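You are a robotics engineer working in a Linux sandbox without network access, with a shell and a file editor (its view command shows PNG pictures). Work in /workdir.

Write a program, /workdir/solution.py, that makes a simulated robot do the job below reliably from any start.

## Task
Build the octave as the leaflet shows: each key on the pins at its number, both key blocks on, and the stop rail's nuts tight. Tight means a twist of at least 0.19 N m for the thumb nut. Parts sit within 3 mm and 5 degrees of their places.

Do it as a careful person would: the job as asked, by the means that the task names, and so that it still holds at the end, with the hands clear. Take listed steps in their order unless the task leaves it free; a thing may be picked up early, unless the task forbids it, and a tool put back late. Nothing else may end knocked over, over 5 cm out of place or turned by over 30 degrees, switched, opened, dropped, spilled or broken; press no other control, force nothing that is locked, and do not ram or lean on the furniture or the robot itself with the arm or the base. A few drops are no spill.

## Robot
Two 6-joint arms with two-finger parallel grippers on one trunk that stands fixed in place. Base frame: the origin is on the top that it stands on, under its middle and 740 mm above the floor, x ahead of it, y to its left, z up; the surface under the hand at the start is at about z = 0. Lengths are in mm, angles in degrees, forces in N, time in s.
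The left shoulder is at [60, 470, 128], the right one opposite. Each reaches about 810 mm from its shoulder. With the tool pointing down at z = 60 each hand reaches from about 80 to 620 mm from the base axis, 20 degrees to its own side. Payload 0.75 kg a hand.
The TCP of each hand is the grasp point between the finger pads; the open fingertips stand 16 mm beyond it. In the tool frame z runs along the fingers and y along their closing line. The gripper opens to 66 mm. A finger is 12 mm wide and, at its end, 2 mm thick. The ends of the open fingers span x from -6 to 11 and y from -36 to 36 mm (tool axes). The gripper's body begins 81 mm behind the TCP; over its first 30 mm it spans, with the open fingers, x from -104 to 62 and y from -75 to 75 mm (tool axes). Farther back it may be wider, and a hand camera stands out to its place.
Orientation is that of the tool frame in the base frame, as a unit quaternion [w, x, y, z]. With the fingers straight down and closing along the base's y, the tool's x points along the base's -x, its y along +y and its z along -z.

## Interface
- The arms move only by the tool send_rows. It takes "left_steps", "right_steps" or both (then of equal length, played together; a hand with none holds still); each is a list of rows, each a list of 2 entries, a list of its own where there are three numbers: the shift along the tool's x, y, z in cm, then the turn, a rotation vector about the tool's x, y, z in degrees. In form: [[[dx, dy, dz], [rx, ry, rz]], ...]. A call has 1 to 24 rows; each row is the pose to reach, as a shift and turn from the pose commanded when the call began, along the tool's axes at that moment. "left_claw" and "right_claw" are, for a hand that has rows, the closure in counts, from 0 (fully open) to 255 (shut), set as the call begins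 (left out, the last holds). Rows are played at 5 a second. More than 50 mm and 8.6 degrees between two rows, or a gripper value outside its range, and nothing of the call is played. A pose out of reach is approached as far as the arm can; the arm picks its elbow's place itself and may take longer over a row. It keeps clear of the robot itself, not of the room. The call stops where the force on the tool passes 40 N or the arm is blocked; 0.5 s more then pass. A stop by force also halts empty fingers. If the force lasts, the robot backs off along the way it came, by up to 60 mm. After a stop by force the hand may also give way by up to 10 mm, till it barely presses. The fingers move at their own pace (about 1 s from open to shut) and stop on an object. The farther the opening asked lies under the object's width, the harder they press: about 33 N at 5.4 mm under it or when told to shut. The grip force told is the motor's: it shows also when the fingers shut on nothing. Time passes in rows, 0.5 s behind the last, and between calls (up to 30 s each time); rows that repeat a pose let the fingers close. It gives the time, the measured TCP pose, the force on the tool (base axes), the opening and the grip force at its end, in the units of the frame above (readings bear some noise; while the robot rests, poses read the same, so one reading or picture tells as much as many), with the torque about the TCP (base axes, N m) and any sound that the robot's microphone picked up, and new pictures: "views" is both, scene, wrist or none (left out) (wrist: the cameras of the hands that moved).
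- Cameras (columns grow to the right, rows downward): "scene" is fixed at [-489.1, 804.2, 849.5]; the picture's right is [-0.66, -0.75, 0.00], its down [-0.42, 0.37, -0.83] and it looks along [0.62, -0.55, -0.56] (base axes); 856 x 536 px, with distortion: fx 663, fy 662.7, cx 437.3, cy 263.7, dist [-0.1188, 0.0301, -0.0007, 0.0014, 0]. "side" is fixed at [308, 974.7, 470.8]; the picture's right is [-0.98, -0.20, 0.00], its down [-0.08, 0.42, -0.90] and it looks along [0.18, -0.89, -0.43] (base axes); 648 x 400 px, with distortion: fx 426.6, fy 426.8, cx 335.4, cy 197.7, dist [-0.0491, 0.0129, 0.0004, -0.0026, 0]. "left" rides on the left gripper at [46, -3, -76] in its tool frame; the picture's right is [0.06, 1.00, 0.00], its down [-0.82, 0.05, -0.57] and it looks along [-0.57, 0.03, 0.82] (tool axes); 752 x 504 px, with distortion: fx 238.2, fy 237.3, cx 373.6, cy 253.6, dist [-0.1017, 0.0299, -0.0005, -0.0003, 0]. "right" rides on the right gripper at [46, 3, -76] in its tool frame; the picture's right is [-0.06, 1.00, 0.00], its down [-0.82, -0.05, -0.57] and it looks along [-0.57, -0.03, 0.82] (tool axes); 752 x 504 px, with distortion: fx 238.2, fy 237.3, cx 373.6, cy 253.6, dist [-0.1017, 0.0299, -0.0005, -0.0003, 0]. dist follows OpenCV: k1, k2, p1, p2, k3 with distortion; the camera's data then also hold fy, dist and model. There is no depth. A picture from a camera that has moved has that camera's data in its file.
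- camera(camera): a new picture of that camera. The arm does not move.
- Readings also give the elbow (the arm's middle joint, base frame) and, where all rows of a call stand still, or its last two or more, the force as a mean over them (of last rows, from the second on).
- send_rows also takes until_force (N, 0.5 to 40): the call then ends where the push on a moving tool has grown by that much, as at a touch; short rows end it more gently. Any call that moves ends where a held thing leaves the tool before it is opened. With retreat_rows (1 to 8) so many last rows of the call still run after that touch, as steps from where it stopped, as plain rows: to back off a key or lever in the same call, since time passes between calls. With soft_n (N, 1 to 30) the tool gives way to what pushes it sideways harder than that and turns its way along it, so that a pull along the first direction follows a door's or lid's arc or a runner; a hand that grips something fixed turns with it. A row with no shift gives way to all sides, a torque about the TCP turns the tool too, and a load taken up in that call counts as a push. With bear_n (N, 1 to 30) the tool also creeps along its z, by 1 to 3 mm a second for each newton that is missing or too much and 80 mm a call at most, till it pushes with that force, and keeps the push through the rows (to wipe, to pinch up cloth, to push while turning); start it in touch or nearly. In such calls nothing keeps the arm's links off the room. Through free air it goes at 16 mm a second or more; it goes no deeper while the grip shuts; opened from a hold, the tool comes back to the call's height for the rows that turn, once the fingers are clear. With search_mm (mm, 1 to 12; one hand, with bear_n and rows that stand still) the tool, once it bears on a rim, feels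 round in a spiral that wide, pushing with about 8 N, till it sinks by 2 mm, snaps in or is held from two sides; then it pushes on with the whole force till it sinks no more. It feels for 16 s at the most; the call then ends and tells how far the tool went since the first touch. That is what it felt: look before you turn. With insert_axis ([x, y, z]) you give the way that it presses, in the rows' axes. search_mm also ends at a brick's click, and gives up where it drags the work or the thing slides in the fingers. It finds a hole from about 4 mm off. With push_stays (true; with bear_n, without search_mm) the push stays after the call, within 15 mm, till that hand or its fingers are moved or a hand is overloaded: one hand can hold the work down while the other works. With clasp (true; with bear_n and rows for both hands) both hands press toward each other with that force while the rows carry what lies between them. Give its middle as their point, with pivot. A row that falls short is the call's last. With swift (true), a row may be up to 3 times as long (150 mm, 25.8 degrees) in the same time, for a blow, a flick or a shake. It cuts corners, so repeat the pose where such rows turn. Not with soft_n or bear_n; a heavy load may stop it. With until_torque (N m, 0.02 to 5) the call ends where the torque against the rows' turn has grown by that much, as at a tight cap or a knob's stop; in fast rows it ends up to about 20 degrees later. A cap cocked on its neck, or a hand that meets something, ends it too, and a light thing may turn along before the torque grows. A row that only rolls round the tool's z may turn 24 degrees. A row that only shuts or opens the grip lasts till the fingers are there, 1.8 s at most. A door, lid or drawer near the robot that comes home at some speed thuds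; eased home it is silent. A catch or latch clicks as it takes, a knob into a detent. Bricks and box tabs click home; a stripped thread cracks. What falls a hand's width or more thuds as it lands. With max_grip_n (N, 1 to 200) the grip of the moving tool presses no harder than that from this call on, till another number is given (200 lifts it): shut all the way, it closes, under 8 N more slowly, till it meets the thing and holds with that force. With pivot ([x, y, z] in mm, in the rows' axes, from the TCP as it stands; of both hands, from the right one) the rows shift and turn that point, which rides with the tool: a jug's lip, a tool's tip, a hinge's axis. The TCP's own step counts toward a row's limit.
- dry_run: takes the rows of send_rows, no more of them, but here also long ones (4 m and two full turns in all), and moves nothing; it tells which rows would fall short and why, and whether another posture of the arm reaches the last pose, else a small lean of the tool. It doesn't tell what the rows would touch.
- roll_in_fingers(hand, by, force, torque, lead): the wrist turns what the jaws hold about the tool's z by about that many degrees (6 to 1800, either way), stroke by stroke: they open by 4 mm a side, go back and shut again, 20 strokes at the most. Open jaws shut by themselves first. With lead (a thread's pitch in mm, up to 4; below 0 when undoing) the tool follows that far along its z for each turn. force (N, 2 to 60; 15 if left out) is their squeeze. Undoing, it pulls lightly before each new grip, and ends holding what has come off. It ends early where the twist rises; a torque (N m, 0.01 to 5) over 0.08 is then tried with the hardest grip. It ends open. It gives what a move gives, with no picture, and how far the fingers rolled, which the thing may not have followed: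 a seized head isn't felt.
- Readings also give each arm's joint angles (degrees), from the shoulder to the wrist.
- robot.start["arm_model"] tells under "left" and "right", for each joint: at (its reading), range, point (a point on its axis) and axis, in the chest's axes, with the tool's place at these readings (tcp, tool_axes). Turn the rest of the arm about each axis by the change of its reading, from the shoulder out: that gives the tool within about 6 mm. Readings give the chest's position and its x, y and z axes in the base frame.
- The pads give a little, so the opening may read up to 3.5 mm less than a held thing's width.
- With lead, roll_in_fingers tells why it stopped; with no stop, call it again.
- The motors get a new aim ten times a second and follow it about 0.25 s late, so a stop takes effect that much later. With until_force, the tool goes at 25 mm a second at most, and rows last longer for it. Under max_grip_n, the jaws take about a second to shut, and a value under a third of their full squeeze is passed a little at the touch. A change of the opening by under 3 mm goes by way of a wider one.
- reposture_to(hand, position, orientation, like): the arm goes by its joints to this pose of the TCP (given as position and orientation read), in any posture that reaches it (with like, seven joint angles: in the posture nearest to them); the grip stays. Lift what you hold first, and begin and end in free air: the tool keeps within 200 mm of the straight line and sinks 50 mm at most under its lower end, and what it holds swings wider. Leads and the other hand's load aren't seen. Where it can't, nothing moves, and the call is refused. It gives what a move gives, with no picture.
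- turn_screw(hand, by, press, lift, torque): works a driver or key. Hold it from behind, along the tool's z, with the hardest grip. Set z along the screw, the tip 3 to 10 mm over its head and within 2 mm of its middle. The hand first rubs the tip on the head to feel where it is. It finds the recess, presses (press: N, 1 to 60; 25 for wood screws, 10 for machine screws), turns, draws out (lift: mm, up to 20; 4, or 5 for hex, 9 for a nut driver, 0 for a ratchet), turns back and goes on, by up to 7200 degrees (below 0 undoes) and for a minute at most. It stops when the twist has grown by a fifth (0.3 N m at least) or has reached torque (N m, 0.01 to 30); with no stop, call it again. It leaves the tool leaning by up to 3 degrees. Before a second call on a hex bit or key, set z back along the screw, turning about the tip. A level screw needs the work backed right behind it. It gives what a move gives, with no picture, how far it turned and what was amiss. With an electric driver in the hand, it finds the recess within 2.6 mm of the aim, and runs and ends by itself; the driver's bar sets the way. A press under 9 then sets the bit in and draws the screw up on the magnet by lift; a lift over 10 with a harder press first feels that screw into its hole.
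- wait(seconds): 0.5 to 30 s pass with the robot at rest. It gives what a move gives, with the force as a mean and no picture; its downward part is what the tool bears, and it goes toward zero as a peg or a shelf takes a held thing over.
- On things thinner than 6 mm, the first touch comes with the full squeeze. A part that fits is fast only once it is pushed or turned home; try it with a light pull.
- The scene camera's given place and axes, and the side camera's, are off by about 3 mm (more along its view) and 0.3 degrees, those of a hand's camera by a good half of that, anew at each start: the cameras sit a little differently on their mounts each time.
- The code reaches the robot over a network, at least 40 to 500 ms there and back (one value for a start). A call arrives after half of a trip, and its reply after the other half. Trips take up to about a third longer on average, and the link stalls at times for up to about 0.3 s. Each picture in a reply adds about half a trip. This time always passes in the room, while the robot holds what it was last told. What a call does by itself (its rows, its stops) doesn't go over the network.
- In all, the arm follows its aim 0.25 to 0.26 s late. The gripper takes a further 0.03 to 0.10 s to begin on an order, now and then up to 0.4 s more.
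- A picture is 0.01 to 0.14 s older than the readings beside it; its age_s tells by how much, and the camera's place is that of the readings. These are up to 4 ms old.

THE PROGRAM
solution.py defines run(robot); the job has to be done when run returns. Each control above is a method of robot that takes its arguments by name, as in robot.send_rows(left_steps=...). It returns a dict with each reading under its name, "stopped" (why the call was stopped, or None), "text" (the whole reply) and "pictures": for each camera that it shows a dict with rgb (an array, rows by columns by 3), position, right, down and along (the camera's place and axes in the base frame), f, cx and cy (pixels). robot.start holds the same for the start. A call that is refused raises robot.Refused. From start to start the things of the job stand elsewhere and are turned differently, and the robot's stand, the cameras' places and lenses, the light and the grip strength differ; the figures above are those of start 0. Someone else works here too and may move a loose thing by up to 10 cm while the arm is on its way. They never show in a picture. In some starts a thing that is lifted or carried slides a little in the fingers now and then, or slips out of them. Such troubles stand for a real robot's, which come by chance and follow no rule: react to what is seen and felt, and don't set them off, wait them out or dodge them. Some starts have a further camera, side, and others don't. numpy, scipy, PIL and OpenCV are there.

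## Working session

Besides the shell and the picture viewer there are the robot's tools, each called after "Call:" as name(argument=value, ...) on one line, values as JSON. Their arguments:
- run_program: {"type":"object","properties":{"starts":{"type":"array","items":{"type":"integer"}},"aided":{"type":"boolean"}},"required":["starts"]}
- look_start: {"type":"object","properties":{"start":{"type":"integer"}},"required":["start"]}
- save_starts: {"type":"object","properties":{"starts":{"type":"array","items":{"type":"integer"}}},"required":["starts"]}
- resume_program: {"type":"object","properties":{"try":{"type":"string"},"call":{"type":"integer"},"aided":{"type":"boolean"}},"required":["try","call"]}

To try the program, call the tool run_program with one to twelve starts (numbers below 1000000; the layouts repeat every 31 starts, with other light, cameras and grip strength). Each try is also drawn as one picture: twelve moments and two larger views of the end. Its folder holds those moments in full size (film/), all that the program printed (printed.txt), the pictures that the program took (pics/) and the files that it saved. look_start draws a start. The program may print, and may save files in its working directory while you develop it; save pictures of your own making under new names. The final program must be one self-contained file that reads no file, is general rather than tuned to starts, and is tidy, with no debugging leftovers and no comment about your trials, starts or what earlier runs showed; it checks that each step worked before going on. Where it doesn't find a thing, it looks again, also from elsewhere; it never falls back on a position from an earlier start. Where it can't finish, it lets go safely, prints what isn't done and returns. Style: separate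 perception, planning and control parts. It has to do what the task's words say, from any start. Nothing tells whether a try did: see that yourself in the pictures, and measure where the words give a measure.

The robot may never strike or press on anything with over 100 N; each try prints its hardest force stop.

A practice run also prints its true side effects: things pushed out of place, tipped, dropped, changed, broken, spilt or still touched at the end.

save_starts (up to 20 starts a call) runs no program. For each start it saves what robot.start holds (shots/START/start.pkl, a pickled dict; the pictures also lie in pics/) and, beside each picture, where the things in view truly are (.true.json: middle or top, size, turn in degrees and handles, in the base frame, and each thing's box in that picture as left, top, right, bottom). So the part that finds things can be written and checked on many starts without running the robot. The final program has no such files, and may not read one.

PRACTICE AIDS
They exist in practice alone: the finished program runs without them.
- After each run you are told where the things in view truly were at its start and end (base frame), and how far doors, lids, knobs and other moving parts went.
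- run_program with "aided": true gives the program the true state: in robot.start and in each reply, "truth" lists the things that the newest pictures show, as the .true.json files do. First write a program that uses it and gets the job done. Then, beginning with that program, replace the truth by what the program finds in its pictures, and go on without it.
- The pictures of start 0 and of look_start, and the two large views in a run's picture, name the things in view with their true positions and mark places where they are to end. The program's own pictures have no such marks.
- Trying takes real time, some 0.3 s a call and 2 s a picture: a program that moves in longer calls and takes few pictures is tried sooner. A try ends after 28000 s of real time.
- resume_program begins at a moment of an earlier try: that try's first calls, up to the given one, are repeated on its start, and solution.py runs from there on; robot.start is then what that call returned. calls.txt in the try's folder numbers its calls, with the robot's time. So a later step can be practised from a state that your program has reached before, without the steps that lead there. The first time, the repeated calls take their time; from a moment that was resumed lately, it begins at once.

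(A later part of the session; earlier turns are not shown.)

View /workdir/v/a.png

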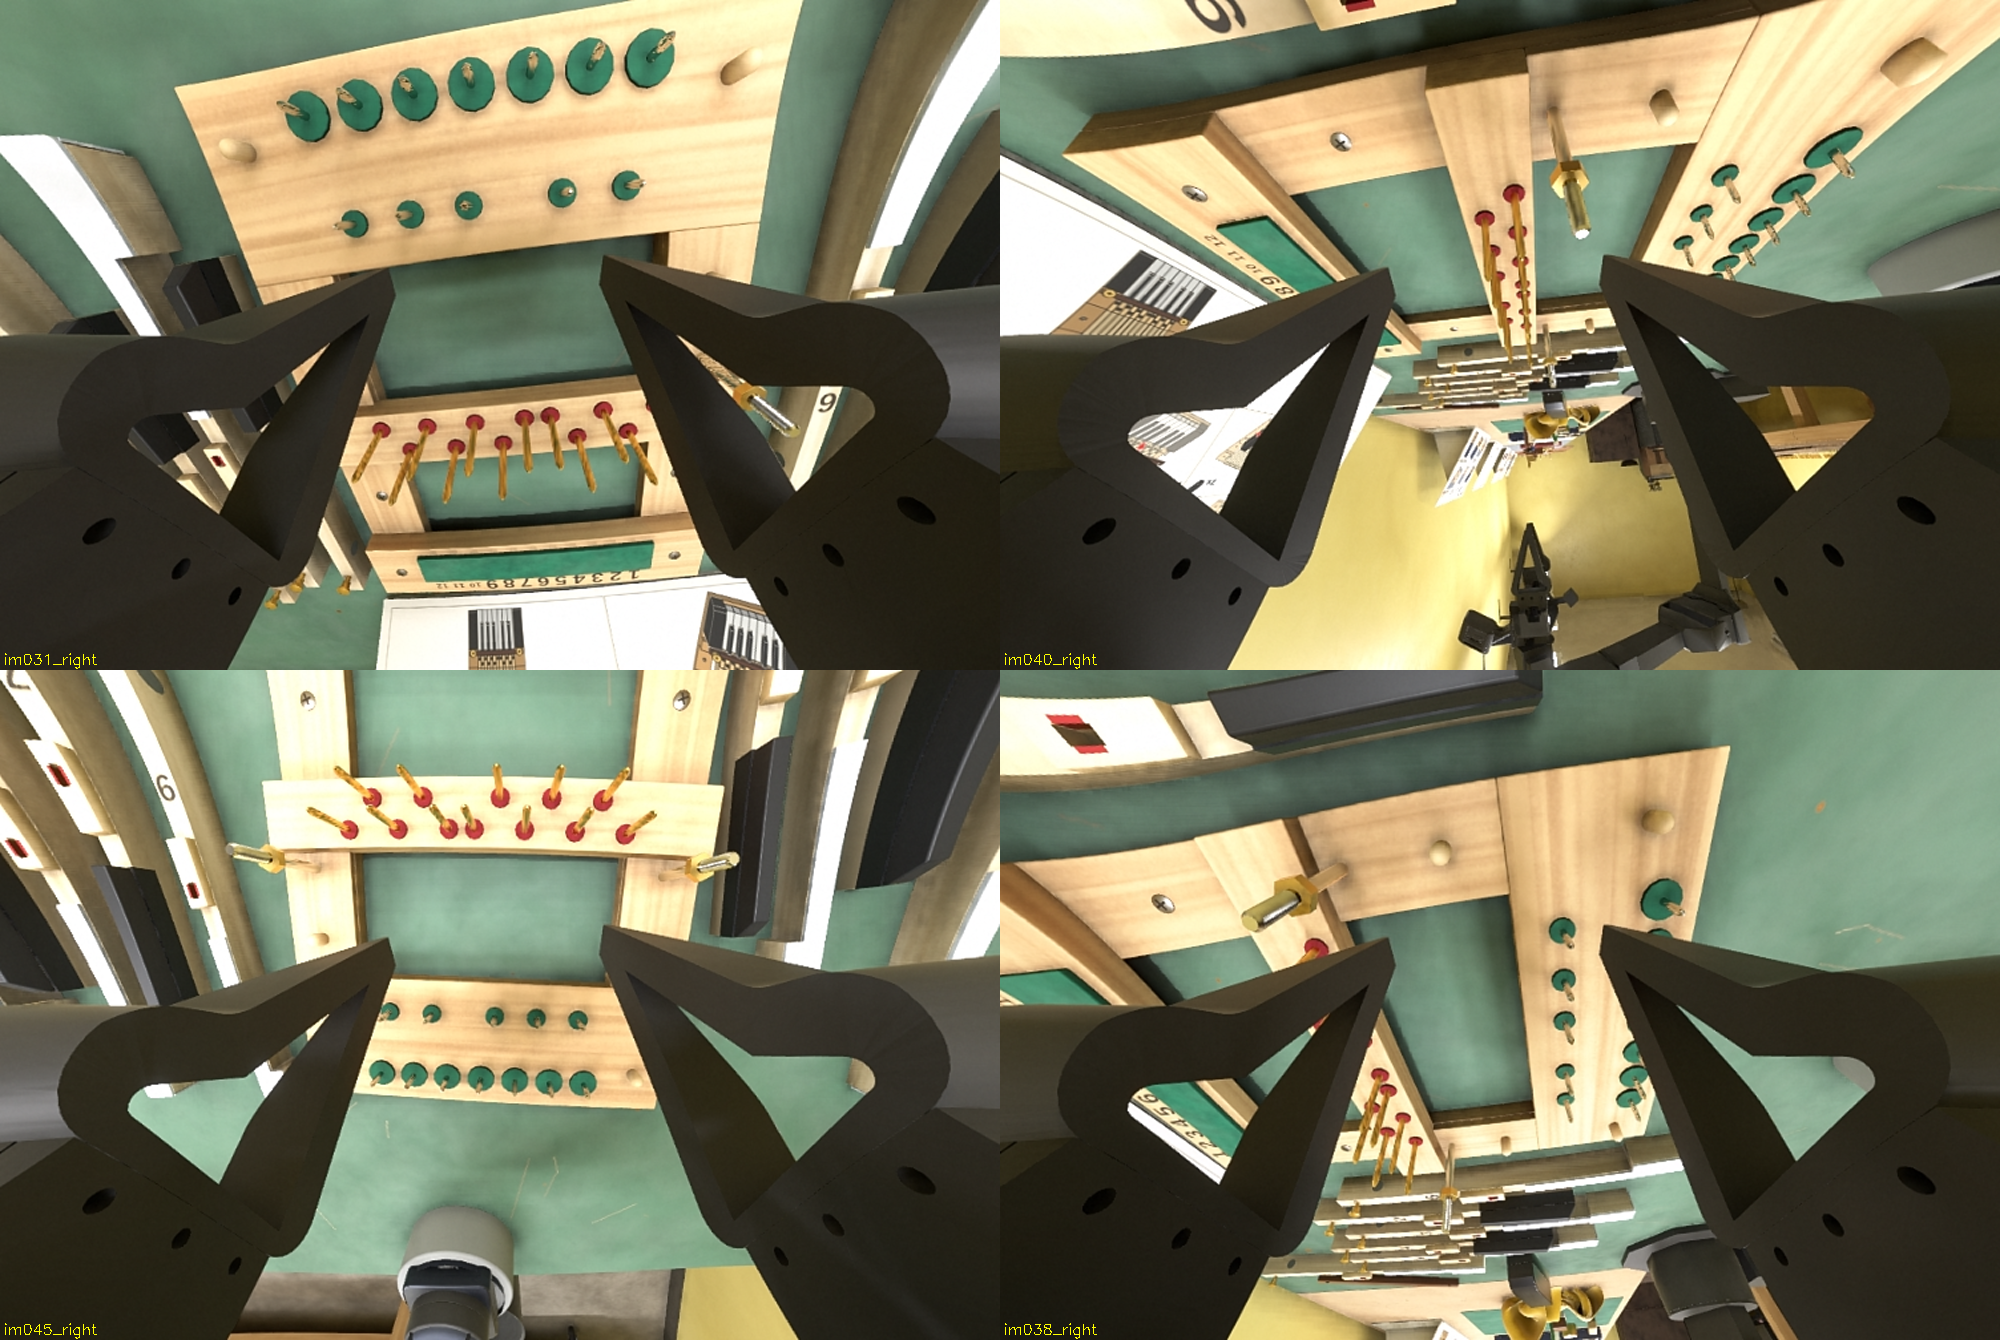

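View /workdir/v/b.png

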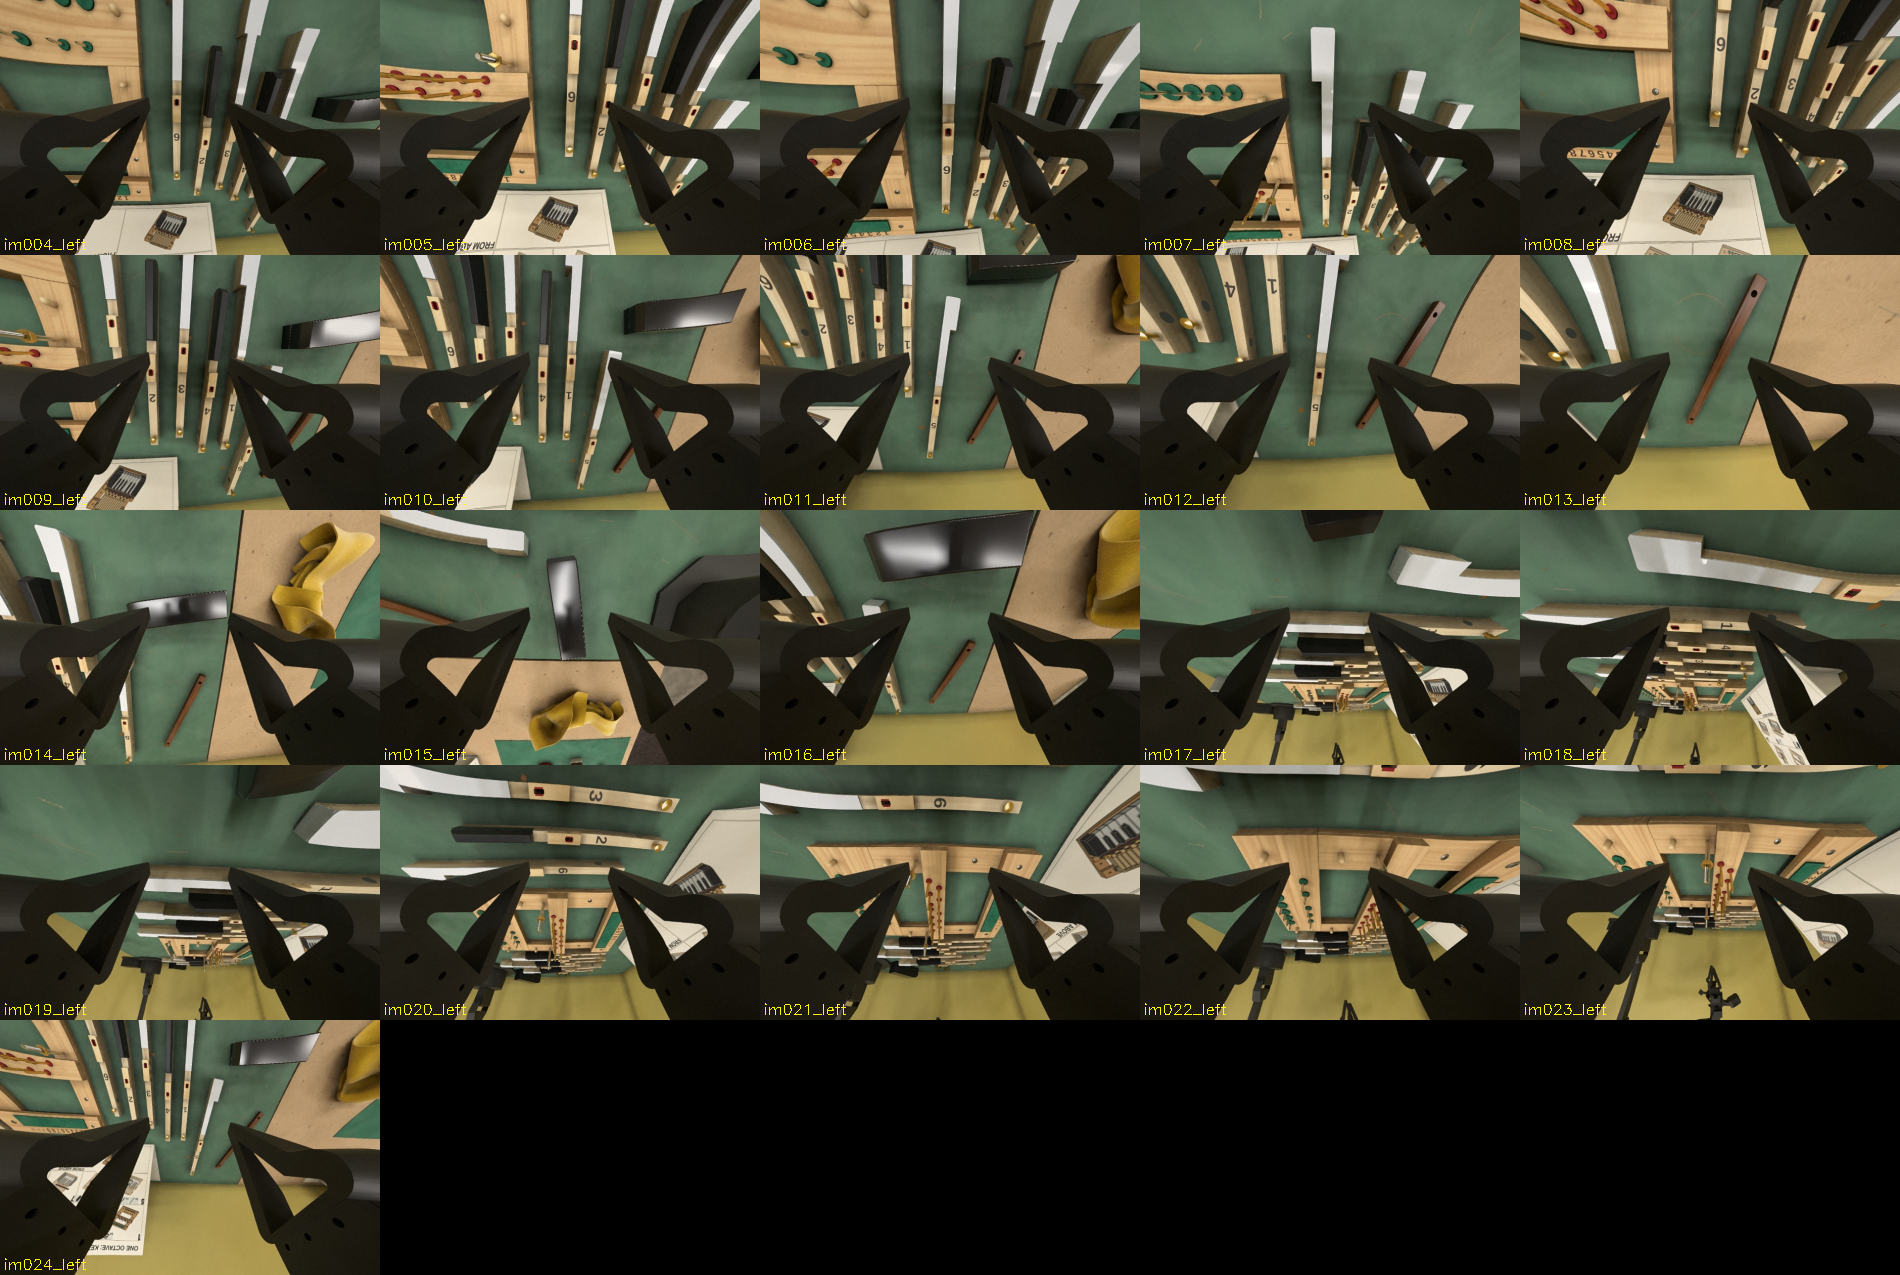

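```bash
cd /workdir; cat > dev/vis0.py <<'E'
import numpy as np, cv2, pickle
from scipy.spatial.transform import Rotation as Rot
from scipy.optimize import least_squares
def T_of(R,p):
    T=np.eye(4);T[:3,:3]=R;T[:3,3]=p;return T
def vec2T(x): return T_of(Rot.from_rotvec(x[3:6]).as_matrix(),x[:3])
def T2vec(T): return np.r_[T[:3,3],Rot.from_matrix(T[:3,:3]).as_rotvec()]
def ap(T,P): return np.asarray(P,float)@T[:3,:3].T+T[:3,3]
inv=np.linalg.inv
class Cam:
    def __init__(s,d,img=None):
        R=np.c_[d['right'],d['down'],d['along']];u,_,vt=np.linalg.svd(R)
        s.T=T_of(u@vt,d['position']);s.f=np.array([d['f'],d.get('fy',d['f'])]);s.c=np.array([d['cx'],d['cy']]);s.dist=np.array(d.get('dist',[0]*5),float);s.img=img
    def proj(s,P):
        x=P[...,0]/P[...,2];y=P[...,1]/P[...,2];k1,k2,p1,p2,k3=s.dist;r=x*x+y*y;g=1+r*(k1+r*(k2+r*k3))
        return np.stack([x*g+2*p1*x*y+p2*(r+2*x*x),y*g+p1*(r+2*y*y)+2*p2*x*y],-1)*s.f+s.c
    def ray(s,uv):
        uv=np.asarray(uv,float);p=(uv-s.c)/s.f;x=p.copy()
        for _ in range(30):
            x=x+p-(s.proj(np.concatenate([x,np.ones(x.shape[:-1]+(1,))],-1))-s.c)/s.f
        return np.concatenate([x,np.ones(x.shape[:-1]+(1,))],-1)
def load(run):
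    L=pickle.load(open(f'{run}/log.pkl','rb'));out={}
    for d in L:
        for c,p in d['pictures'].items():
            cam=Cam(p,cv2.imread(f"{run}/{p['file']}")[:,:,::-1].copy());cam.name=c;cam.state=d['state'];cam.tag=d['tag'];out[int(p['file'][2:5])]=cam
    return out,L
def ortho(cam,Tco,z,u0,u1,v0,v1,sc):
    "top view; rows: u decreasing, cols: v decreasing"
    us=np.arange(u1,u0,-1/sc);vs=np.arange(v1,v0,-1/sc);U,V=np.meshgrid(us,vs,indexing='ij')
    P=ap(Tco,np.stack([U,V,U*0+z],-1));px=cam.proj(P).astype(np.float32);px[P[...,2]<5]=-10
    return cv2.remap(cam.img,px[...,0],px[...,1],cv2.INTER_CUBIC)
def save(fn,im): cv2.imwrite(fn,np.ascontiguousarray(im[:,:,::-1]))
E
cat > dev/m1.py <<'E'
from vis0 import *
C,L=load('runs/004_start0')
def blobs(im):
    f=im.astype(float)+3;r,g,b=f[...,0],f[...,1],f[...,2]
    out=[]
    for m in ((r>2.0*g)&(b>0.7*g)&(r>60),(g>1.9*r)&(g>40)):
        m=cv2.morphologyEx(m.astype(np.uint8),cv2.MORPH_CLOSE,np.ones((3,3)))
        cs,_=cv2.findContours(m,cv2.RETR_EXTERNAL,cv2.CHAIN_APPROX_NONE);o=[]
        for c in cs:
            h=cv2.convexHull(c);M=cv2.moments(h)
            if 20<M['m00']<2500:o.append([M['m10']/M['m00'],M['m01']/M['m00'],M['m00']])
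        out.append(np.array(o).reshape(-1,3))
    return out
if __name__=='__main__':
  for i in (30,31,33,2):
    c=C[i];R,G=blobs(c.img)
    for B,z in((R,30),(G,22)):
        d=c.ray(B[:,:2])@c.T[:3,:3].T;P=c.T[:3,3]+d*((z-c.T[2,3])/d[:,2:])
        o=np.argsort(-P[:,1]);print(i,[(round(p[0]-377),round(p[1]+60),int(a)) for p,a in zip(P[o],B[o,2])])
  ims=[ortho(C[i],inv(C[i].T)@T_of(np.eye(3),[377,-60,0]),20,-200,200,-150,150,2) for i in (30,33,2)]
  save('v/a.png',np.hstack(ims))
E
PYTHONPATH=dev python3 dev/m1.py
```

```text
Traceback (most recent call last):
  File "/workdir/dev/m1.py", line 1, in <module>
    from vis0 import *
  File "/workdir/dev/vis0.py", line 1, in <module>
    import numpy as np, cv2, pickle
ModuleNotFoundError: No module named 'cv2'
```

View /workdir/v/a.png

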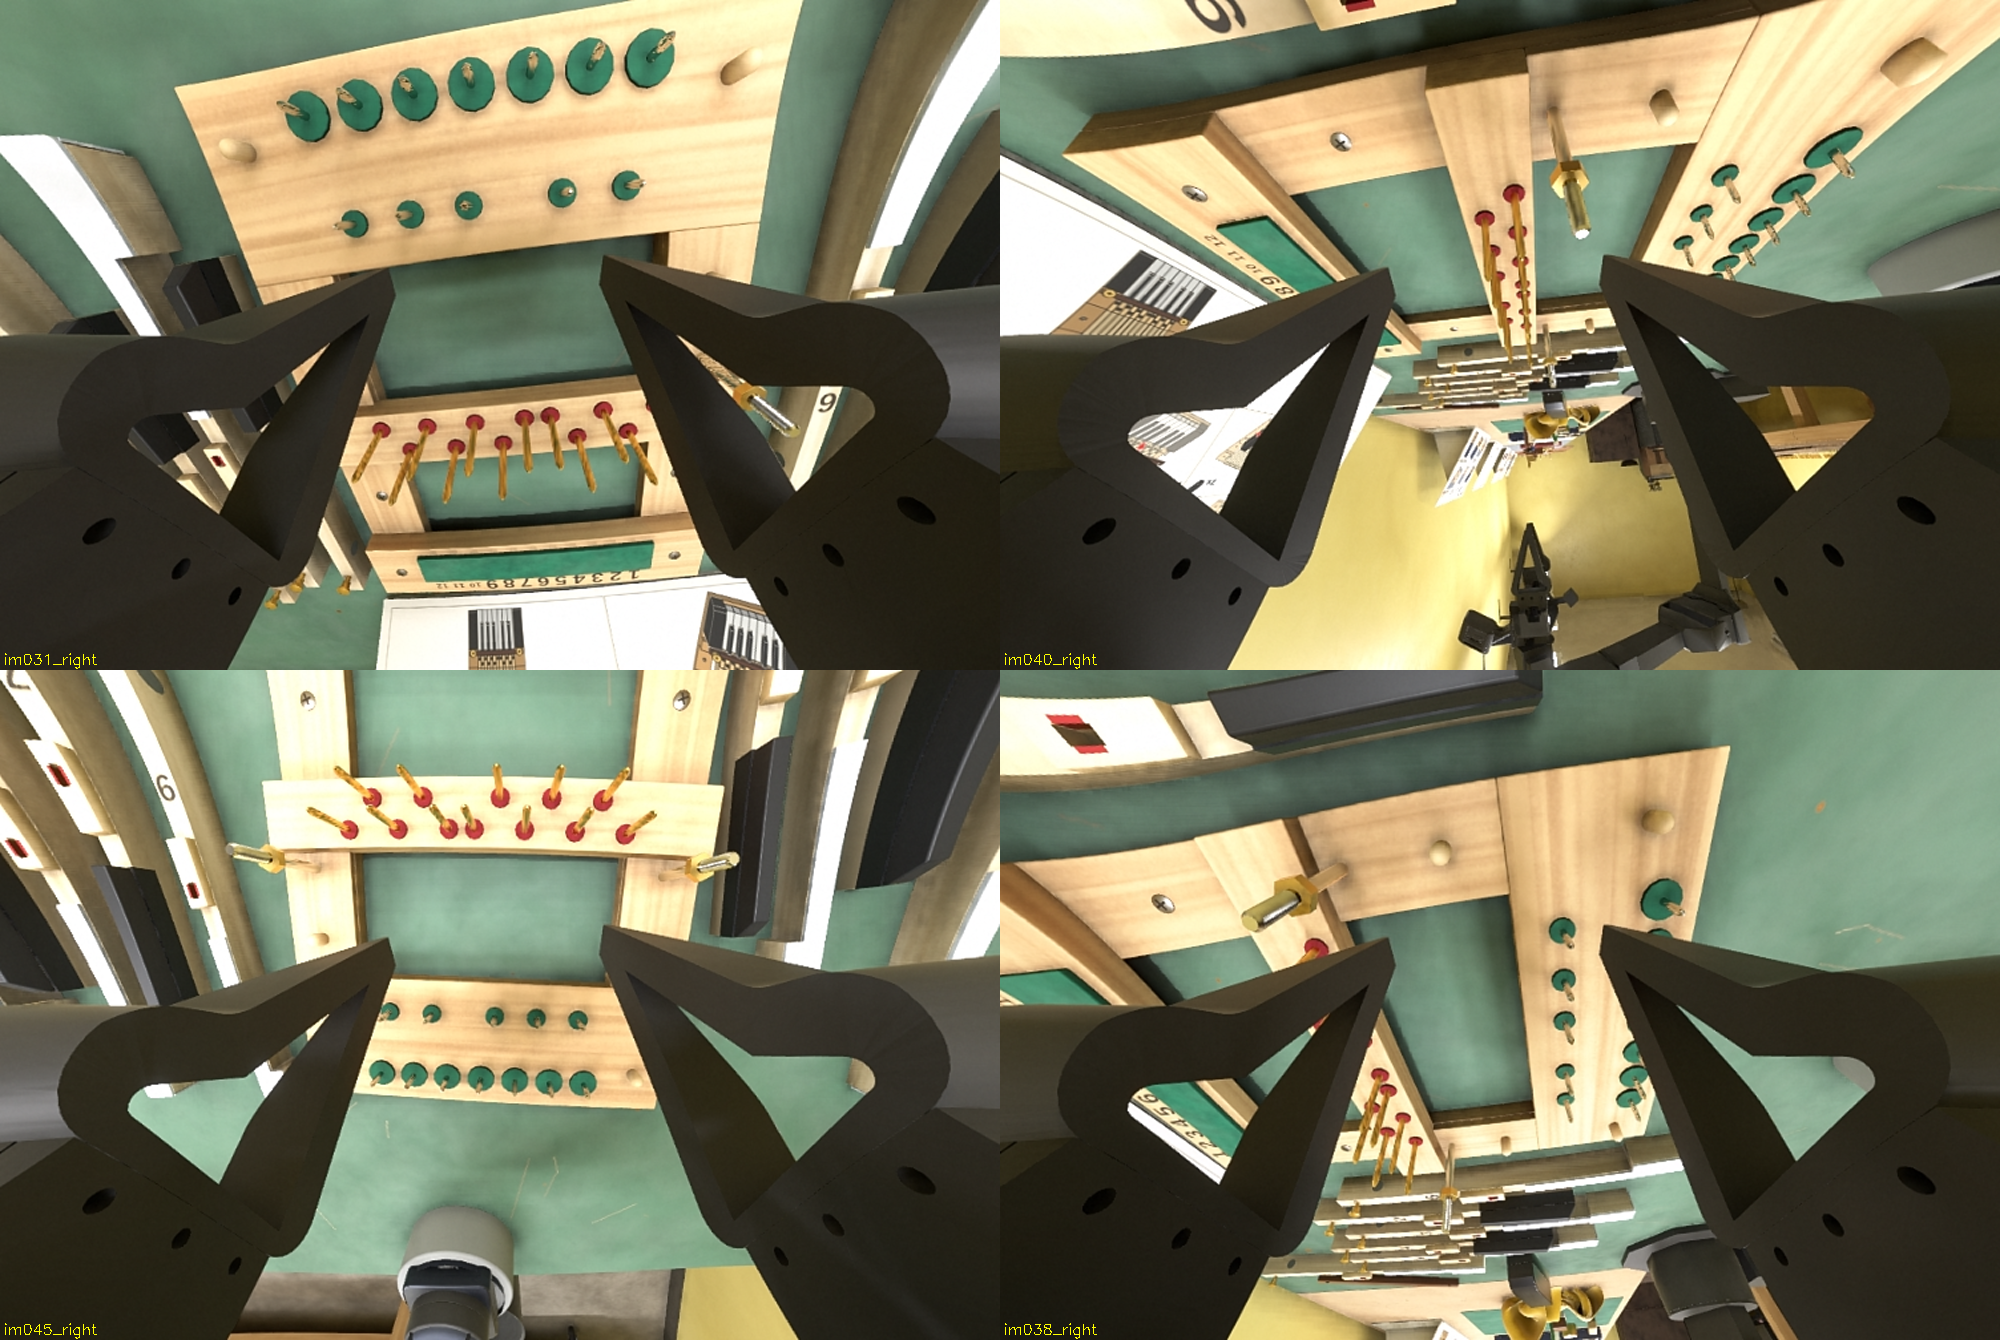

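```bash
cd /workdir; echo $PYTHONPATH; python3 dev/m1.py
```

```text
30 [(-1, 47, 45), (17, 34, 58), (2, 19, 57), (2, 5, 47), (20, -8, 52), (4, -22, 44), (22, -34, 44), (7, -49, 50), (9, -76, 45), (-33, -287, 29)]
30 [(-153, 58, 390), (-107, 52, 69), (-152, 36, 371), (-106, 25, 80), (-150, 13, 377), (-149, -10, 364), (-103, -15, 74), (-147, -33, 364), (-102, -41, 78), (-146, -56, 353), (-100, -68, 74), (147, -77, 28), (-145, -79, 348)]
31 [(15, 66, 81), (0, 50, 91), (18, 38, 73), (2, 22, 90), (3, 8, 87), (21, -4, 69), (6, -19, 85), (24, -32, 66), (8, -47, 80), (24, -61, 29), (11, -74, 76)]
31 [(-155, 60, 863), (-110, 54, 187), (-154, 37, 876), (-108, 27, 198), (-152, 15, 864), (-151, -8, 843), (-105, -13, 210), (-149, -31, 823), (-103, -40, 194), (-147, -54, 798), (-101, -66, 175), (-146, -77, 771)]
33 [(-3, 72, 77), (-1, 44, 70), (16, 31, 62), (1, 16, 81), (1, 2, 70), (18, -10, 59), (3, -24, 68), (20, -37, 55), (5, -51, 69), (22, -64, 61), (-35, -289, 95)]
33 [(-107, 49, 99), (-105, 22, 114), (-103, -18, 114), (-101, -44, 113), (-100, -71, 122), (146, -80, 49)]
2 [(-76, -294, 36)]
2 [(-171, 69, 274), (-172, 46, 286), (-126, 32, 29), (-172, 22, 296), (116, 6, 945), (-173, -2, 302), (-126, -10, 37), (-173, -27, 321), (-127, -38, 41), (-174, -51, 332), (-127, -66, 46), (-174, -76, 359)]
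```

View /workdir/v/a.png

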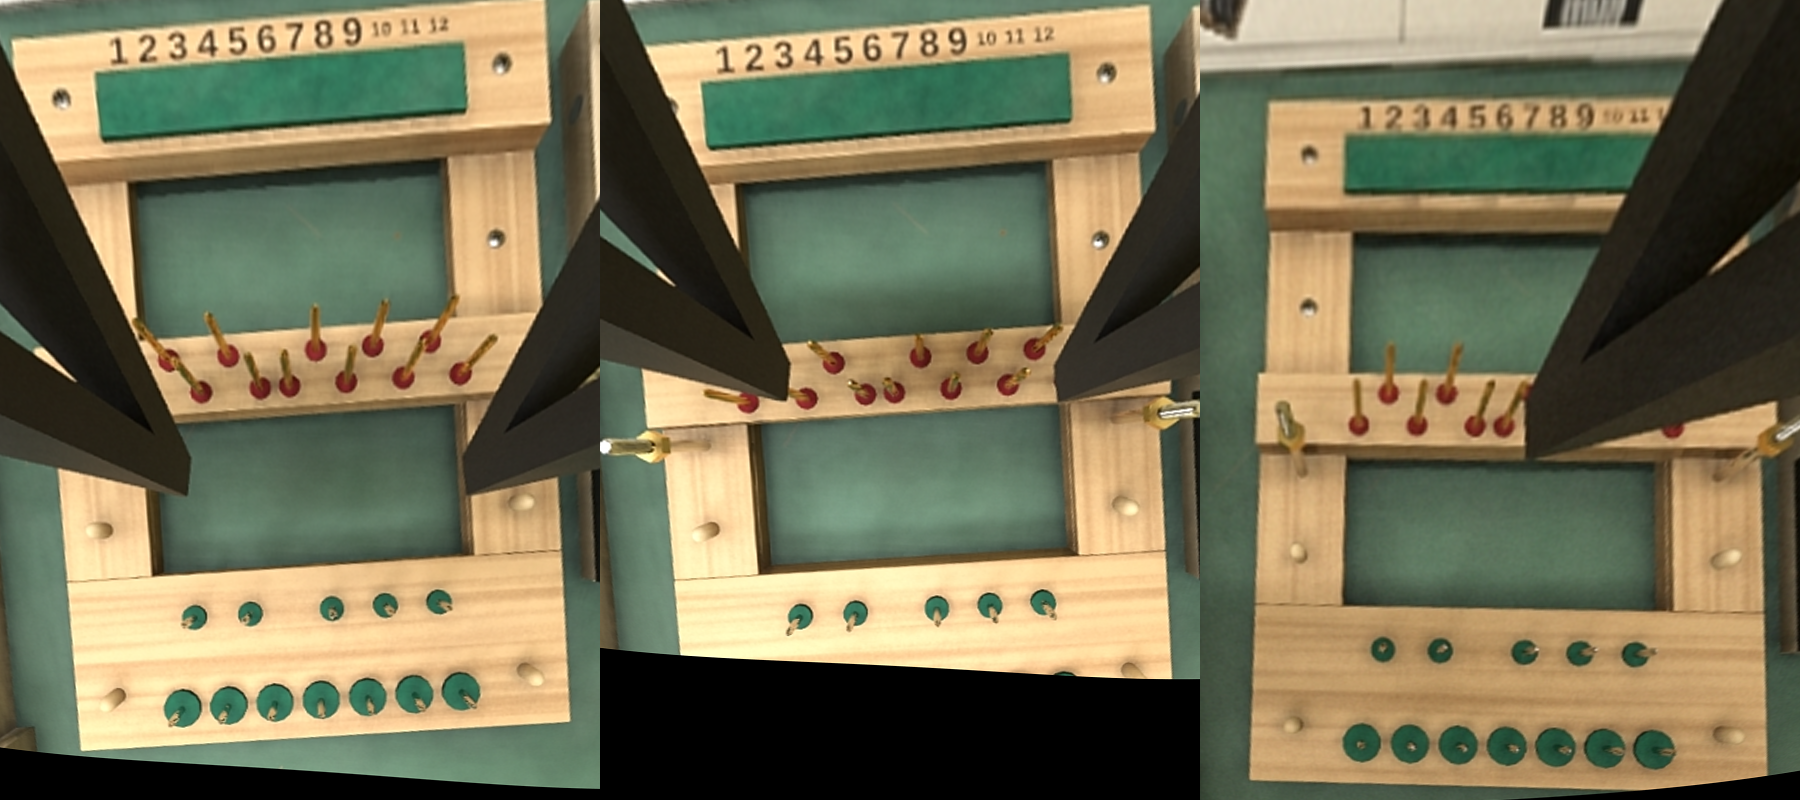

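```bash
cd /workdir; cat > dev/fit0.py <<'E'
from vis0 import *
from scipy.ndimage import map_coordinates
import scipy.sparse as sp
class M:
    "edge samples + occluding solids"
    def __init__(s): s.P=[];s.D=[];s.N1=[];s.N2=[];s.R=[];s.tag=[];s.solids=[]
    def add(s,P,D,n1,n2,r=0,tag=''):
        P=np.atleast_2d(P);n=len(P);f=lambda a:np.broadcast_to(np.array(a,float),(n,3))
        s.P.append(P);s.D.append(f(D));s.N1.append(f(n1));s.N2.append(f(n2));s.R.append(np.full(n,float(r)));s.tag+=[tag]*n
    def line(s,a,b,n1,n2,n,tag='',r=0,m=0.06):
        a=np.array(a,float);b=np.array(b,float);t=np.linspace(m,1-m,n)[:,None] if n>1 else np.array([[.5]])
        s.add(a+t*(b-a),(b-a)/np.linalg.norm(b-a),n1,n2,r,tag)
    def box(s,lo,hi):
        s.solids.append((np.r_[np.eye(3),-np.eye(3)],np.r_[hi,-np.array(lo,float)]))
    def rect(s,u0,u1,v0,v1,z,nu,nv,tag='',sides='fblr'):
        Z=[0,0,1]
        if 'f' in sides:s.line([u0,v0,z],[u0,v1,z],Z,[-1,0,0],nv,tag+'f')
        if 'b' in sides:s.line([u1,v0,z],[u1,v1,z],Z,[1,0,0],nv,tag+'b')
        if 'r' in sides:s.line([u0,v0,z],[u1,v0,z],Z,[0,-1,0],nu,tag+'r')
        if 'l' in sides:s.line([u0,v1,z],[u1,v1,z],Z,[0,1,0],nu,tag+'l')
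    def disc(s,u,v,z0,z1,r,n,tag=''):
        a=np.arange(n)*2*np.pi/n;o=np.c_[np.cos(a),np.sin(a),0*a];d=np.c_[-np.sin(a),np.cos(a),0*a]
        s.add([u,v,z1]+r*o,d,[0,0,1],o,0,tag+'S')   # S: only as silhouette
        if z0 is not None:s.add([u,v,z0]+r*o,d,o,o,0,tag+'B')
    def rod(s,u,v,z0,z1,r,n,tag=''):
        for q in(r,-r):s.line([u,v,z0],[u,v,z1],[0,0,0],[0,0,0],n,tag,q)
    def done(s):
        for k in('P','D','N1','N2','R'):setattr(s,k,np.concatenate(getattr(s,k)))
        s.tag=np.array(s.tag);return s
    def pts(s,eye,idx=slice(None)):
        P=s.P[idx];R=s.R[idx];w=np.cross(s.D[idx],eye-P);w/=np.linalg.norm(w,axis=1)[:,None]+1e-9
        return P+R[:,None]*w
def hidden(P,eye,solids,eps=0.6):
    d=eye-P;L=np.linalg.norm(d,axis=1);d=d/L[:,None];h=np.zeros(len(P),bool)
    for N,o in solids:
        a=d@N.T;b=(o-0.25)-P@N.T
        with np.errstate(all='ignore'):t=b/a
        lo=np.where(a<0,t,-1e9).max(1);hi=np.where(a>0,t,1e9).min(1)
        h|=(hi>np.maximum(lo,eps))&(lo<L)&~((np.abs(a)<1e-12)&(b<0)).any(1)
    return h
def fingermask(img):
    m=(cv2.GaussianBlur(img,(0,0),1).max(2)<85).astype(np.uint8);m[:185]=0
    m=cv2.morphologyEx(m,cv2.MORPH_OPEN,np.ones((5,5)));n,l=cv2.connectedComponents(m)
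    k=np.isin(l,[x for x in(l[-20,20],l[-20,-20],l[-100,60],l[-100,-60]) if x]).astype(np.uint8);k[215:330,:70]=1;k[215:330,-70:]=1
    return cv2.dilate(k,np.ones((9,9)))>0
def match(m,cam,T,rng,mask=None,extra=(),minS=6):
    "T: object->camera"
    eye=inv(T)[:3,3];P=m.pts(eye);v=eye-P;v/=np.linalg.norm(v,axis=1)[:,None]
    a=(m.N1*v).sum(1);b=(m.N2*v).sum(1);S=np.char.endswith(m.tag,'S')
    ok=(m.R!=0)|(np.maximum(a,b)>0.12);ok&=~S|(b<0)
    Q=ap(T,P);ok&=(Q[:,2]>15)&(np.hypot(Q[:,0],Q[:,1])<2.3*Q[:,2])
    idx=np.where(ok)[0];idx=idx[~hidden(P[idx],eye,list(m.solids)+list(extra))]
    p=cam.proj(Q[idx]);t=cam.proj(ap(T,P[idx]+0.2*m.D[idx]))-p;t/=np.linalg.norm(t,axis=1)[:,None]+1e-9;n=np.c_[-t[:,1],t[:,0]]
    H,W=cam.img.shape[:2];k=(p[:,0]>5)&(p[:,0]<W-6)&(p[:,1]>5)&(p[:,1]<H-6);idx,p,t,n=idx[k],p[k],t[k],n[k]
    if mask is not None:
        k=~mask[p[:,1].astype(int),p[:,0].astype(int)];idx,p,t,n=idx[k],p[k],t[k],n[k]
    if len(idx)==0:return idx,p,n,np.zeros(0)
    st=0.25;ss=np.arange(-rng-1,rng+1.01,st);f=cam.img.astype(np.float32);prof=0
    for q in(-1,0,1):
        X=(p[:,None]+ss[None,:,None]*n[:,None]+q*t[:,None]).astype(np.float32)
        prof=prof+cv2.remap(f,X[...,0],X[...,1],cv2.INTER_CUBIC,borderMode=cv2.BORDER_REPLICATE)/3
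    G=np.linalg.norm(prof[:,6:]-prof[:,:-6],axis=2)/1.5;sc=ss[3:-3]
    pk=(G[:,1:-1]>=G[:,:-2])&(G[:,1:-1]>G[:,2:]);w=G[:,1:-1]*pk*np.exp(-0.5*(sc[1:-1]/(0.7*rng))**2)
    j=w.argmax(1)+1;r=np.arange(len(j));g0,g1,g2=G[r,j-1],G[r,j],G[r,j+1]
    off=sc[j]+st*0.5*(g0-g2)/(g0-2*g1+g2-1e-9);k=(w.max(1)>0)&(g1>minS)
    return idx[k],(p+off[:,None]*n)[k],n[k],g1[k]
def resid(m,cam,T,c):
    idx,q,n=c[:3];return ((cam.proj(ap(T,m.pts(inv(T)[:3,3],idx)))-q)*n).sum(1)
def track(m,cam,T,rngs=(10,6,4,2.5,2),mask=None,sel=None,extra=()):
    for rng in rngs:
        c=match(m,cam,T,rng,mask,extra)
        if sel is not None:k=sel[c[0]];c=[a[k] for a in c]
        r=least_squares(lambda x:resid(m,cam,T@vec2T(x),c),np.zeros(6),loss='cauchy',f_scale=max(.3,rng/5),x_scale=[1,1,1,.01,.01,.01]);T=T@vec2T(r.x)
    return T,r.fun
def draw(m,cam,T,s=2,mask=None,rng=2,col=(255,0,255),im=None,extra=()):
    if im is None:im=cv2.resize(cam.img,None,fx=s,fy=s,interpolation=cv2.INTER_CUBIC)
    c=match(m,cam,T,rng,mask,extra,minS=-1);p=cam.proj(ap(T,m.pts(inv(T)[:3,3],c[0])))
    for a in p:cv2.circle(im,(int(((a[0]+.5)*s-.5)*16),int(((a[1]+.5)*s-.5)*16)),14,col,-1,cv2.LINE_AA,4)
    return im
def bundle(build,par,free,views,rngs,prior=1e-3,verbose=True):
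    "views: list of dict(cam,T,mask,[arg]); poses and shape together"
    par=dict(par)
    for rng in rngs:
        args=list({v.get('arg') for v in views});mk=lambda p:{a:(build(p) if a is None else build(p,a)) for a in args}
        ms=mk(par);cs=[match(ms[v.get('arg')],v['cam'],v['T'],rng,v.get('mask'),v.get('extra',())) for v in views]
        for it in range(4):
            ms=mk(par);allr=lambda ms:[resid(ms[v.get('arg')],v['cam'],v['T'],c) for v,c in zip(views,cs)]
            rs=allr(ms);r=np.concatenate(rs);nf=len(free);J=np.zeros((len(r),nf+6*len(views)))
            for j,k in enumerate(free):J[:,j]=(np.concatenate(allr(mk({**par,k:par[k]+1e-3})))-r)/1e-3
            o=0
            for i,(v,c) in enumerate(zip(views,cs)):
                if not v.get('fixed'):
                  for j in range(6):
                    e=np.zeros(6);e[j]=1e-3 if j<3 else 1e-5
                    J[o:o+len(rs[i]),nf+6*i+j]=(resid(ms[v.get('arg')],v['cam'],v['T']@vec2T(e),c)-rs[i])/1e-3
                o+=len(rs[i])
            w=1/(1+(r/max(.3,rng/6))**2);H=J.T@(J*w[:,None])+prior*np.eye(J.shape[1]);dx=-np.linalg.solve(H,J.T@(w*r))
            for j,k in enumerate(free):par[k]+=dx[j]
            for i,v in enumerate(views):v['T']=v['T']@vec2T(dx[nf+6*i:nf+6*i+6]*[1,1,1,.01,.01,.01])
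        if verbose:print('rng',rng,'n',len(r),'med',np.median(np.abs(r)).round(3))
    sd=np.sqrt(np.diag(np.linalg.inv(H)))*0.3
    for v,x in zip(views,rs):v['res']=x
    return par,dict(zip(free,sd))
E
cat > dev/m2.py <<'E'
from fit0 import *
NAT=[1,3,5,6,8,10,12];SH=[2,4,7,9,11]
par=dict(W=126,u0=-174,u1=174,hf=14,uf=-88,vi=80,ub0=-11,ub1=28,hb=26,uk0=130,hk=24,fu0=133,fu1=160,fv=87,fz=27,
  un=-153,us=-107,rn=9.2,rs=6,rb=5,tn=3,ts=2,tb=1.5,bn=0,bs=18,pw=23.5,pr=1.75,pf=1.6,su=-20,sv=106,sr=2.5,du0=-148,du1=-62,dv=106,dr=4)
for k in range(1,13):par[f'v{k}']=(6.5-k)*13.7
def frame(p):
    g=type('o',(),p);m=M();Z=[0,0,1]
    m.box([g.u0,-g.W,0],[g.uf,g.W,g.hf]);m.box([g.ub0,-g.W,0],[g.ub1,g.W,g.hb]);m.box([g.uk0,-g.W,0],[g.u1,g.W,g.hk]);m.box([g.fu0,-g.fv,0],[g.fu1,g.fv,g.fz])
    m.line([g.u0,-g.W,g.hf],[g.u0,g.W,g.hf],Z,[-1,0,0],40,'front');m.line([g.uf,-g.vi,g.hf],[g.uf,g.vi,g.hf],Z,[1,0,0],25,'win')
    for s in(1,-1):
        m.box([g.u0,min(s*g.vi,s*g.W),0],[g.u1,max(s*g.vi,s*g.W),g.hf])
        m.line([g.u0,s*g.W,g.hf],[g.ub0,s*g.W,g.hf],Z,[0,s,0],25,'side');m.line([g.ub1,s*g.W,g.hf],[g.uk0,s*g.W,g.hf],Z,[0,s,0],15,'side')
        m.line([g.uf,s*g.vi,g.hf],[g.ub0,s*g.vi,g.hf],Z,[0,-s,0],12,'in');m.line([g.ub1,s*g.vi,g.hf],[g.uk0,s*g.vi,g.hf],Z,[0,-s,0],15,'in')
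        m.rod(g.su,s*g.sv,64,80,g.sr,5,'stud')
    m.rect(g.ub0,g.ub1,-g.vi,g.vi,g.hb,6,25,'bal','fb');m.rect(g.ub0,g.ub1,-g.W,g.W,g.hb,6,25,'bal','lr');m.rect(g.uk0,g.u1,-g.W,g.W,g.hk,6,30,'back');m.rect(g.fu0,g.fu1,-g.fv,g.fv,g.fz,5,25,'felt')
    for i,k in enumerate(NAT):
        v=(3-i)*g.pw;m.disc(g.un,v,g.hf,g.hf+g.tn,g.rn,16,'gn');m.disc(g.bn,p[f'v{k}'],g.hb,g.hb+g.tb,g.rb,10,'r')
    for k in SH:
        m.disc(g.us,p[f'v{k}'],g.hf,g.hf+g.ts,g.rs,12,'gs');m.disc(g.bs,p[f'v{k}'],g.hb,g.hb+g.tb,g.rb,10,'r')
    for k in range(1,13):m.rod(g.bn if k in NAT else g.bs,p[f'v{k}'],g.hb+8,g.hb+26,g.pr,4,'pin')
    return m.done()
if __name__=='__main__':
    from m1 import blobs,C
    m=frame(par);views=[]
    F=np.array([[par['un'],(3-i)*23.5,17] for i in range(7)]+[[par['us'],par[f'v{k}'],16] for k in SH]+[[0 if k in NAT else 18,par[f'v{k}'],27] for k in range(1,13)])
    for i in [2,5,20,21,22,23,29,30,31,32,33,34,35,36,37,38,39,40,42,44,45,46,47,48]:
        c=C[i];R,G=blobs(c.img);best=None;mask=fingermask(c.img);rs=np.random.RandomState(0)
        for base in ([377,-60,0],[343,-64,-8],[365,-60,-3]):
          for tr in range(25):
            T=inv(c.T)@T_of(Rot.from_euler('z',base[2]+rs.randn()*3,degrees=True).as_matrix(),np.r_[base[:2]+rs.randn(2)*12,0]);T0=T
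            for sc in(15,10,6,3):
                Q=ap(T,F);p=c.proj(Q);p[Q[:,2]<10]=1e4;A=[];B=[]
                for X,o,n in((G,0,12),(R,12,12)):
                    for b in X:
                        d=np.linalg.norm(p[o:o+n]-b[:2],axis=1)
                        if d.min()<2*sc:A.append(o+d.argmin());B.append(b[:2])
                if len(A)<4:break
                r=least_squares(lambda x:np.r_[(c.proj(ap(T0@vec2T(x),F[A]))-B).ravel(),x[:3]*.05,x[3:]*15],T2vec(inv(T0)@T),loss='soft_l1',max_nfev=8);T=T0@vec2T(r.x)
            else:
                s=len(set(A))-0.05*r.cost
                if best is None or s>best[0]:best=(s,T)
        if best is None:print(i,'none');continue
        T,r=track(m,c,best[1],(5,4,3),mask);print(i,round(best[0],1),len(r),np.median(abs(r)).round(2),T2vec(c.T@T)[:3].round(1),np.degrees(T2vec(c.T@T)[3:]).round(1),flush=True)
        views.append(dict(i=i,T=T))
    pickle.dump(views,open('dev/fviews.pkl','wb'))
E
time python3 dev/m2.py
```

```text
2 3.3 437 1.13 [361.1 -57.6   2.1] [-0.6 -2.5  2.7]
5 3.0 233 1.32 [370.3 -34.5   0.4] [-0.1  0.6 -2.6]
20 none
21 none
22 5.0 345 1.07 [370.1 -74.    2.6] [ 1.4 -0.6 -3.7]
23 none
29 4.3 393 0.96 [370.2 -63.9  -2.5] [0.3 1.  3.7]
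30 16.7 637 0.78 [380.8 -61.7   1. ] [-0.3  0.5  3.4]
31 7.6 472 1.0 [383.  -58.9   0. ] [-1.   0.2  1.1]
32 5.6 472 1.3 [382.8 -70.2   0.8] [ 0.8 -0.1 -4.6]
33 12.9 474 0.83 [378.7 -64.4   1.5] [-0.2  0.8  3.4]
34 3.8 258 1.08 [378.3 -43.1  -0. ] [0.8 0.5 1.1]
35 6.1 347 1.0 [ 3.83e+02 -6.00e+01  3.00e-01] [-0.4 -0.6  1.5]
36 4.1 548 1.23 [378.4 -54.4   0.8] [0.8 0.3 2.8]
37 7.8 581 0.79 [378.3 -66.8  -1.3] [-1.8  0.4  4.2]
38 9.1 459 0.93 [376.  -60.6   1.5] [-0.  -0.1  4.3]
39 3.3 429 1.18 [373.4 -67.1  -1.7] [-1.4 -0.1 -0.9]
40 3.2 445 1.16 [385.  -67.9  -1.1] [-0.5 -0.  -2.7]
42 5.1 297 0.96 [354.  -78.4  -0.6] [  0.   -0.3 -11.9]
44 17.7 540 0.91 [351.3 -66.9   4.9] [-0.9 -0.3 -4.5]
45 17.8 547 0.65 [352.4 -63.6   7.5] [-1.1 -0.6 -4.4]
46 7.5 630 0.98 [347.9 -70.   -4. ] [-1.7  0.8 -3.7]
47 6.5 295 0.8 [349.4 -55.2   1.4] [ 0.2  1.2 -3.3]
48 none
real	0m8.201s
user	0m8.238s
sys	0m0.160s
```

```bash
cd /workdir; cat > dev/m3.py <<'E'
from m2 import *
from m1 import C
V={v['i']:v for v in pickle.load(open('dev/fviews.pkl','rb'))}
views=[dict(cam=C[i],T=V[i]['T'],mask=fingermask(C[i].img),i=i) for i in (30,33,44,45,37,38,31)]
free=[k for k in par if k not in('W','u0','hf','du0','du1','dv','dr') and k[0]!='v' or k=='vi']
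p,sd=bundle(frame,par,free,views,(10,8,8,6,6,5,4,3,2),prior=0.5)
print({k:round(v,2) for k,v in p.items()})
m=frame(p)
for v in views:print(v['i'],np.median(abs(v['res'])).round(2))
pickle.dump((p,[dict(i=v['i'],T=v['T']) for v in views]),open('dev/f1.pkl','wb'))
ims=[draw(m,v['cam'],v['T'],2,v['mask'])[:,300:1250] for v in views if v['i'] in(30,45)]
save('v/a.png',np.hstack(ims))
E
time python3 dev/m3.py
```

```text
rng 10 n 3903 med 0.581
rng 8 n 3835 med 0.48
rng 8 n 3950 med 0.478
rng 6 n 3954 med 0.439
rng 6 n 3965 med 0.402
rng 5 n 3965 med 0.375
rng 4 n 3964 med 0.358
rng 3 n 3962 med 0.335
rng 2 n 3948 med 0.308
{'W': 126, 'u0': -174, 'u1': np.float64(174.66), 'hf': 14, 'uf': np.float64(-87.21), 'vi': np.float64(81.93), 'ub0': np.float64(-9.32), 'ub1': np.float64(26.94), 'hb': np.float64(28.55), 'uk0': np.float64(114.31), 'hk': np.float64(30.14), 'fu0': np.float64(119.61), 'fu1': np.float64(153.17), 'fv': np.float64(86.69), 'fz': np.float64(32.47), 'un': np.float64(-154.92), 'us': np.float64(-109.21), 'rn': np.float64(9.29), 'rs': np.float64(6.0), 'rb': np.float64(4.87), 'tn': np.float64(2.08), 'ts': np.float64(2.48), 'tb': np.float64(2.21), 'bn': np.float64(-0.28), 'bs': np.float64(15.82), 'pw': np.float64(23.56), 'pr': np.float64(1.78), 'pf': np.float64(1.6), 'su': np.float64(-20.09), 'sv': np.float64(104.57), 'sr': np.float64(2.42), 'du0': -148, 'du1': -62, 'dv': 106, 'dr': 4, 'v1': 75.35, 'v2': 61.65, 'v3': 47.95, 'v4': 34.25, 'v5': 20.55, 'v6': 6.85, 'v7': -6.85, 'v8': -20.55, 'v9': -34.25, 'v10': -47.95, 'v11': -61.65, 'v12': -75.35}
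30 0.25
33 0.3
44 0.36
45 0.33
37 0.22
38 0.34
31 0.45
real	0m7.029s
user	0m10.636s
sys	0m0.144s
```

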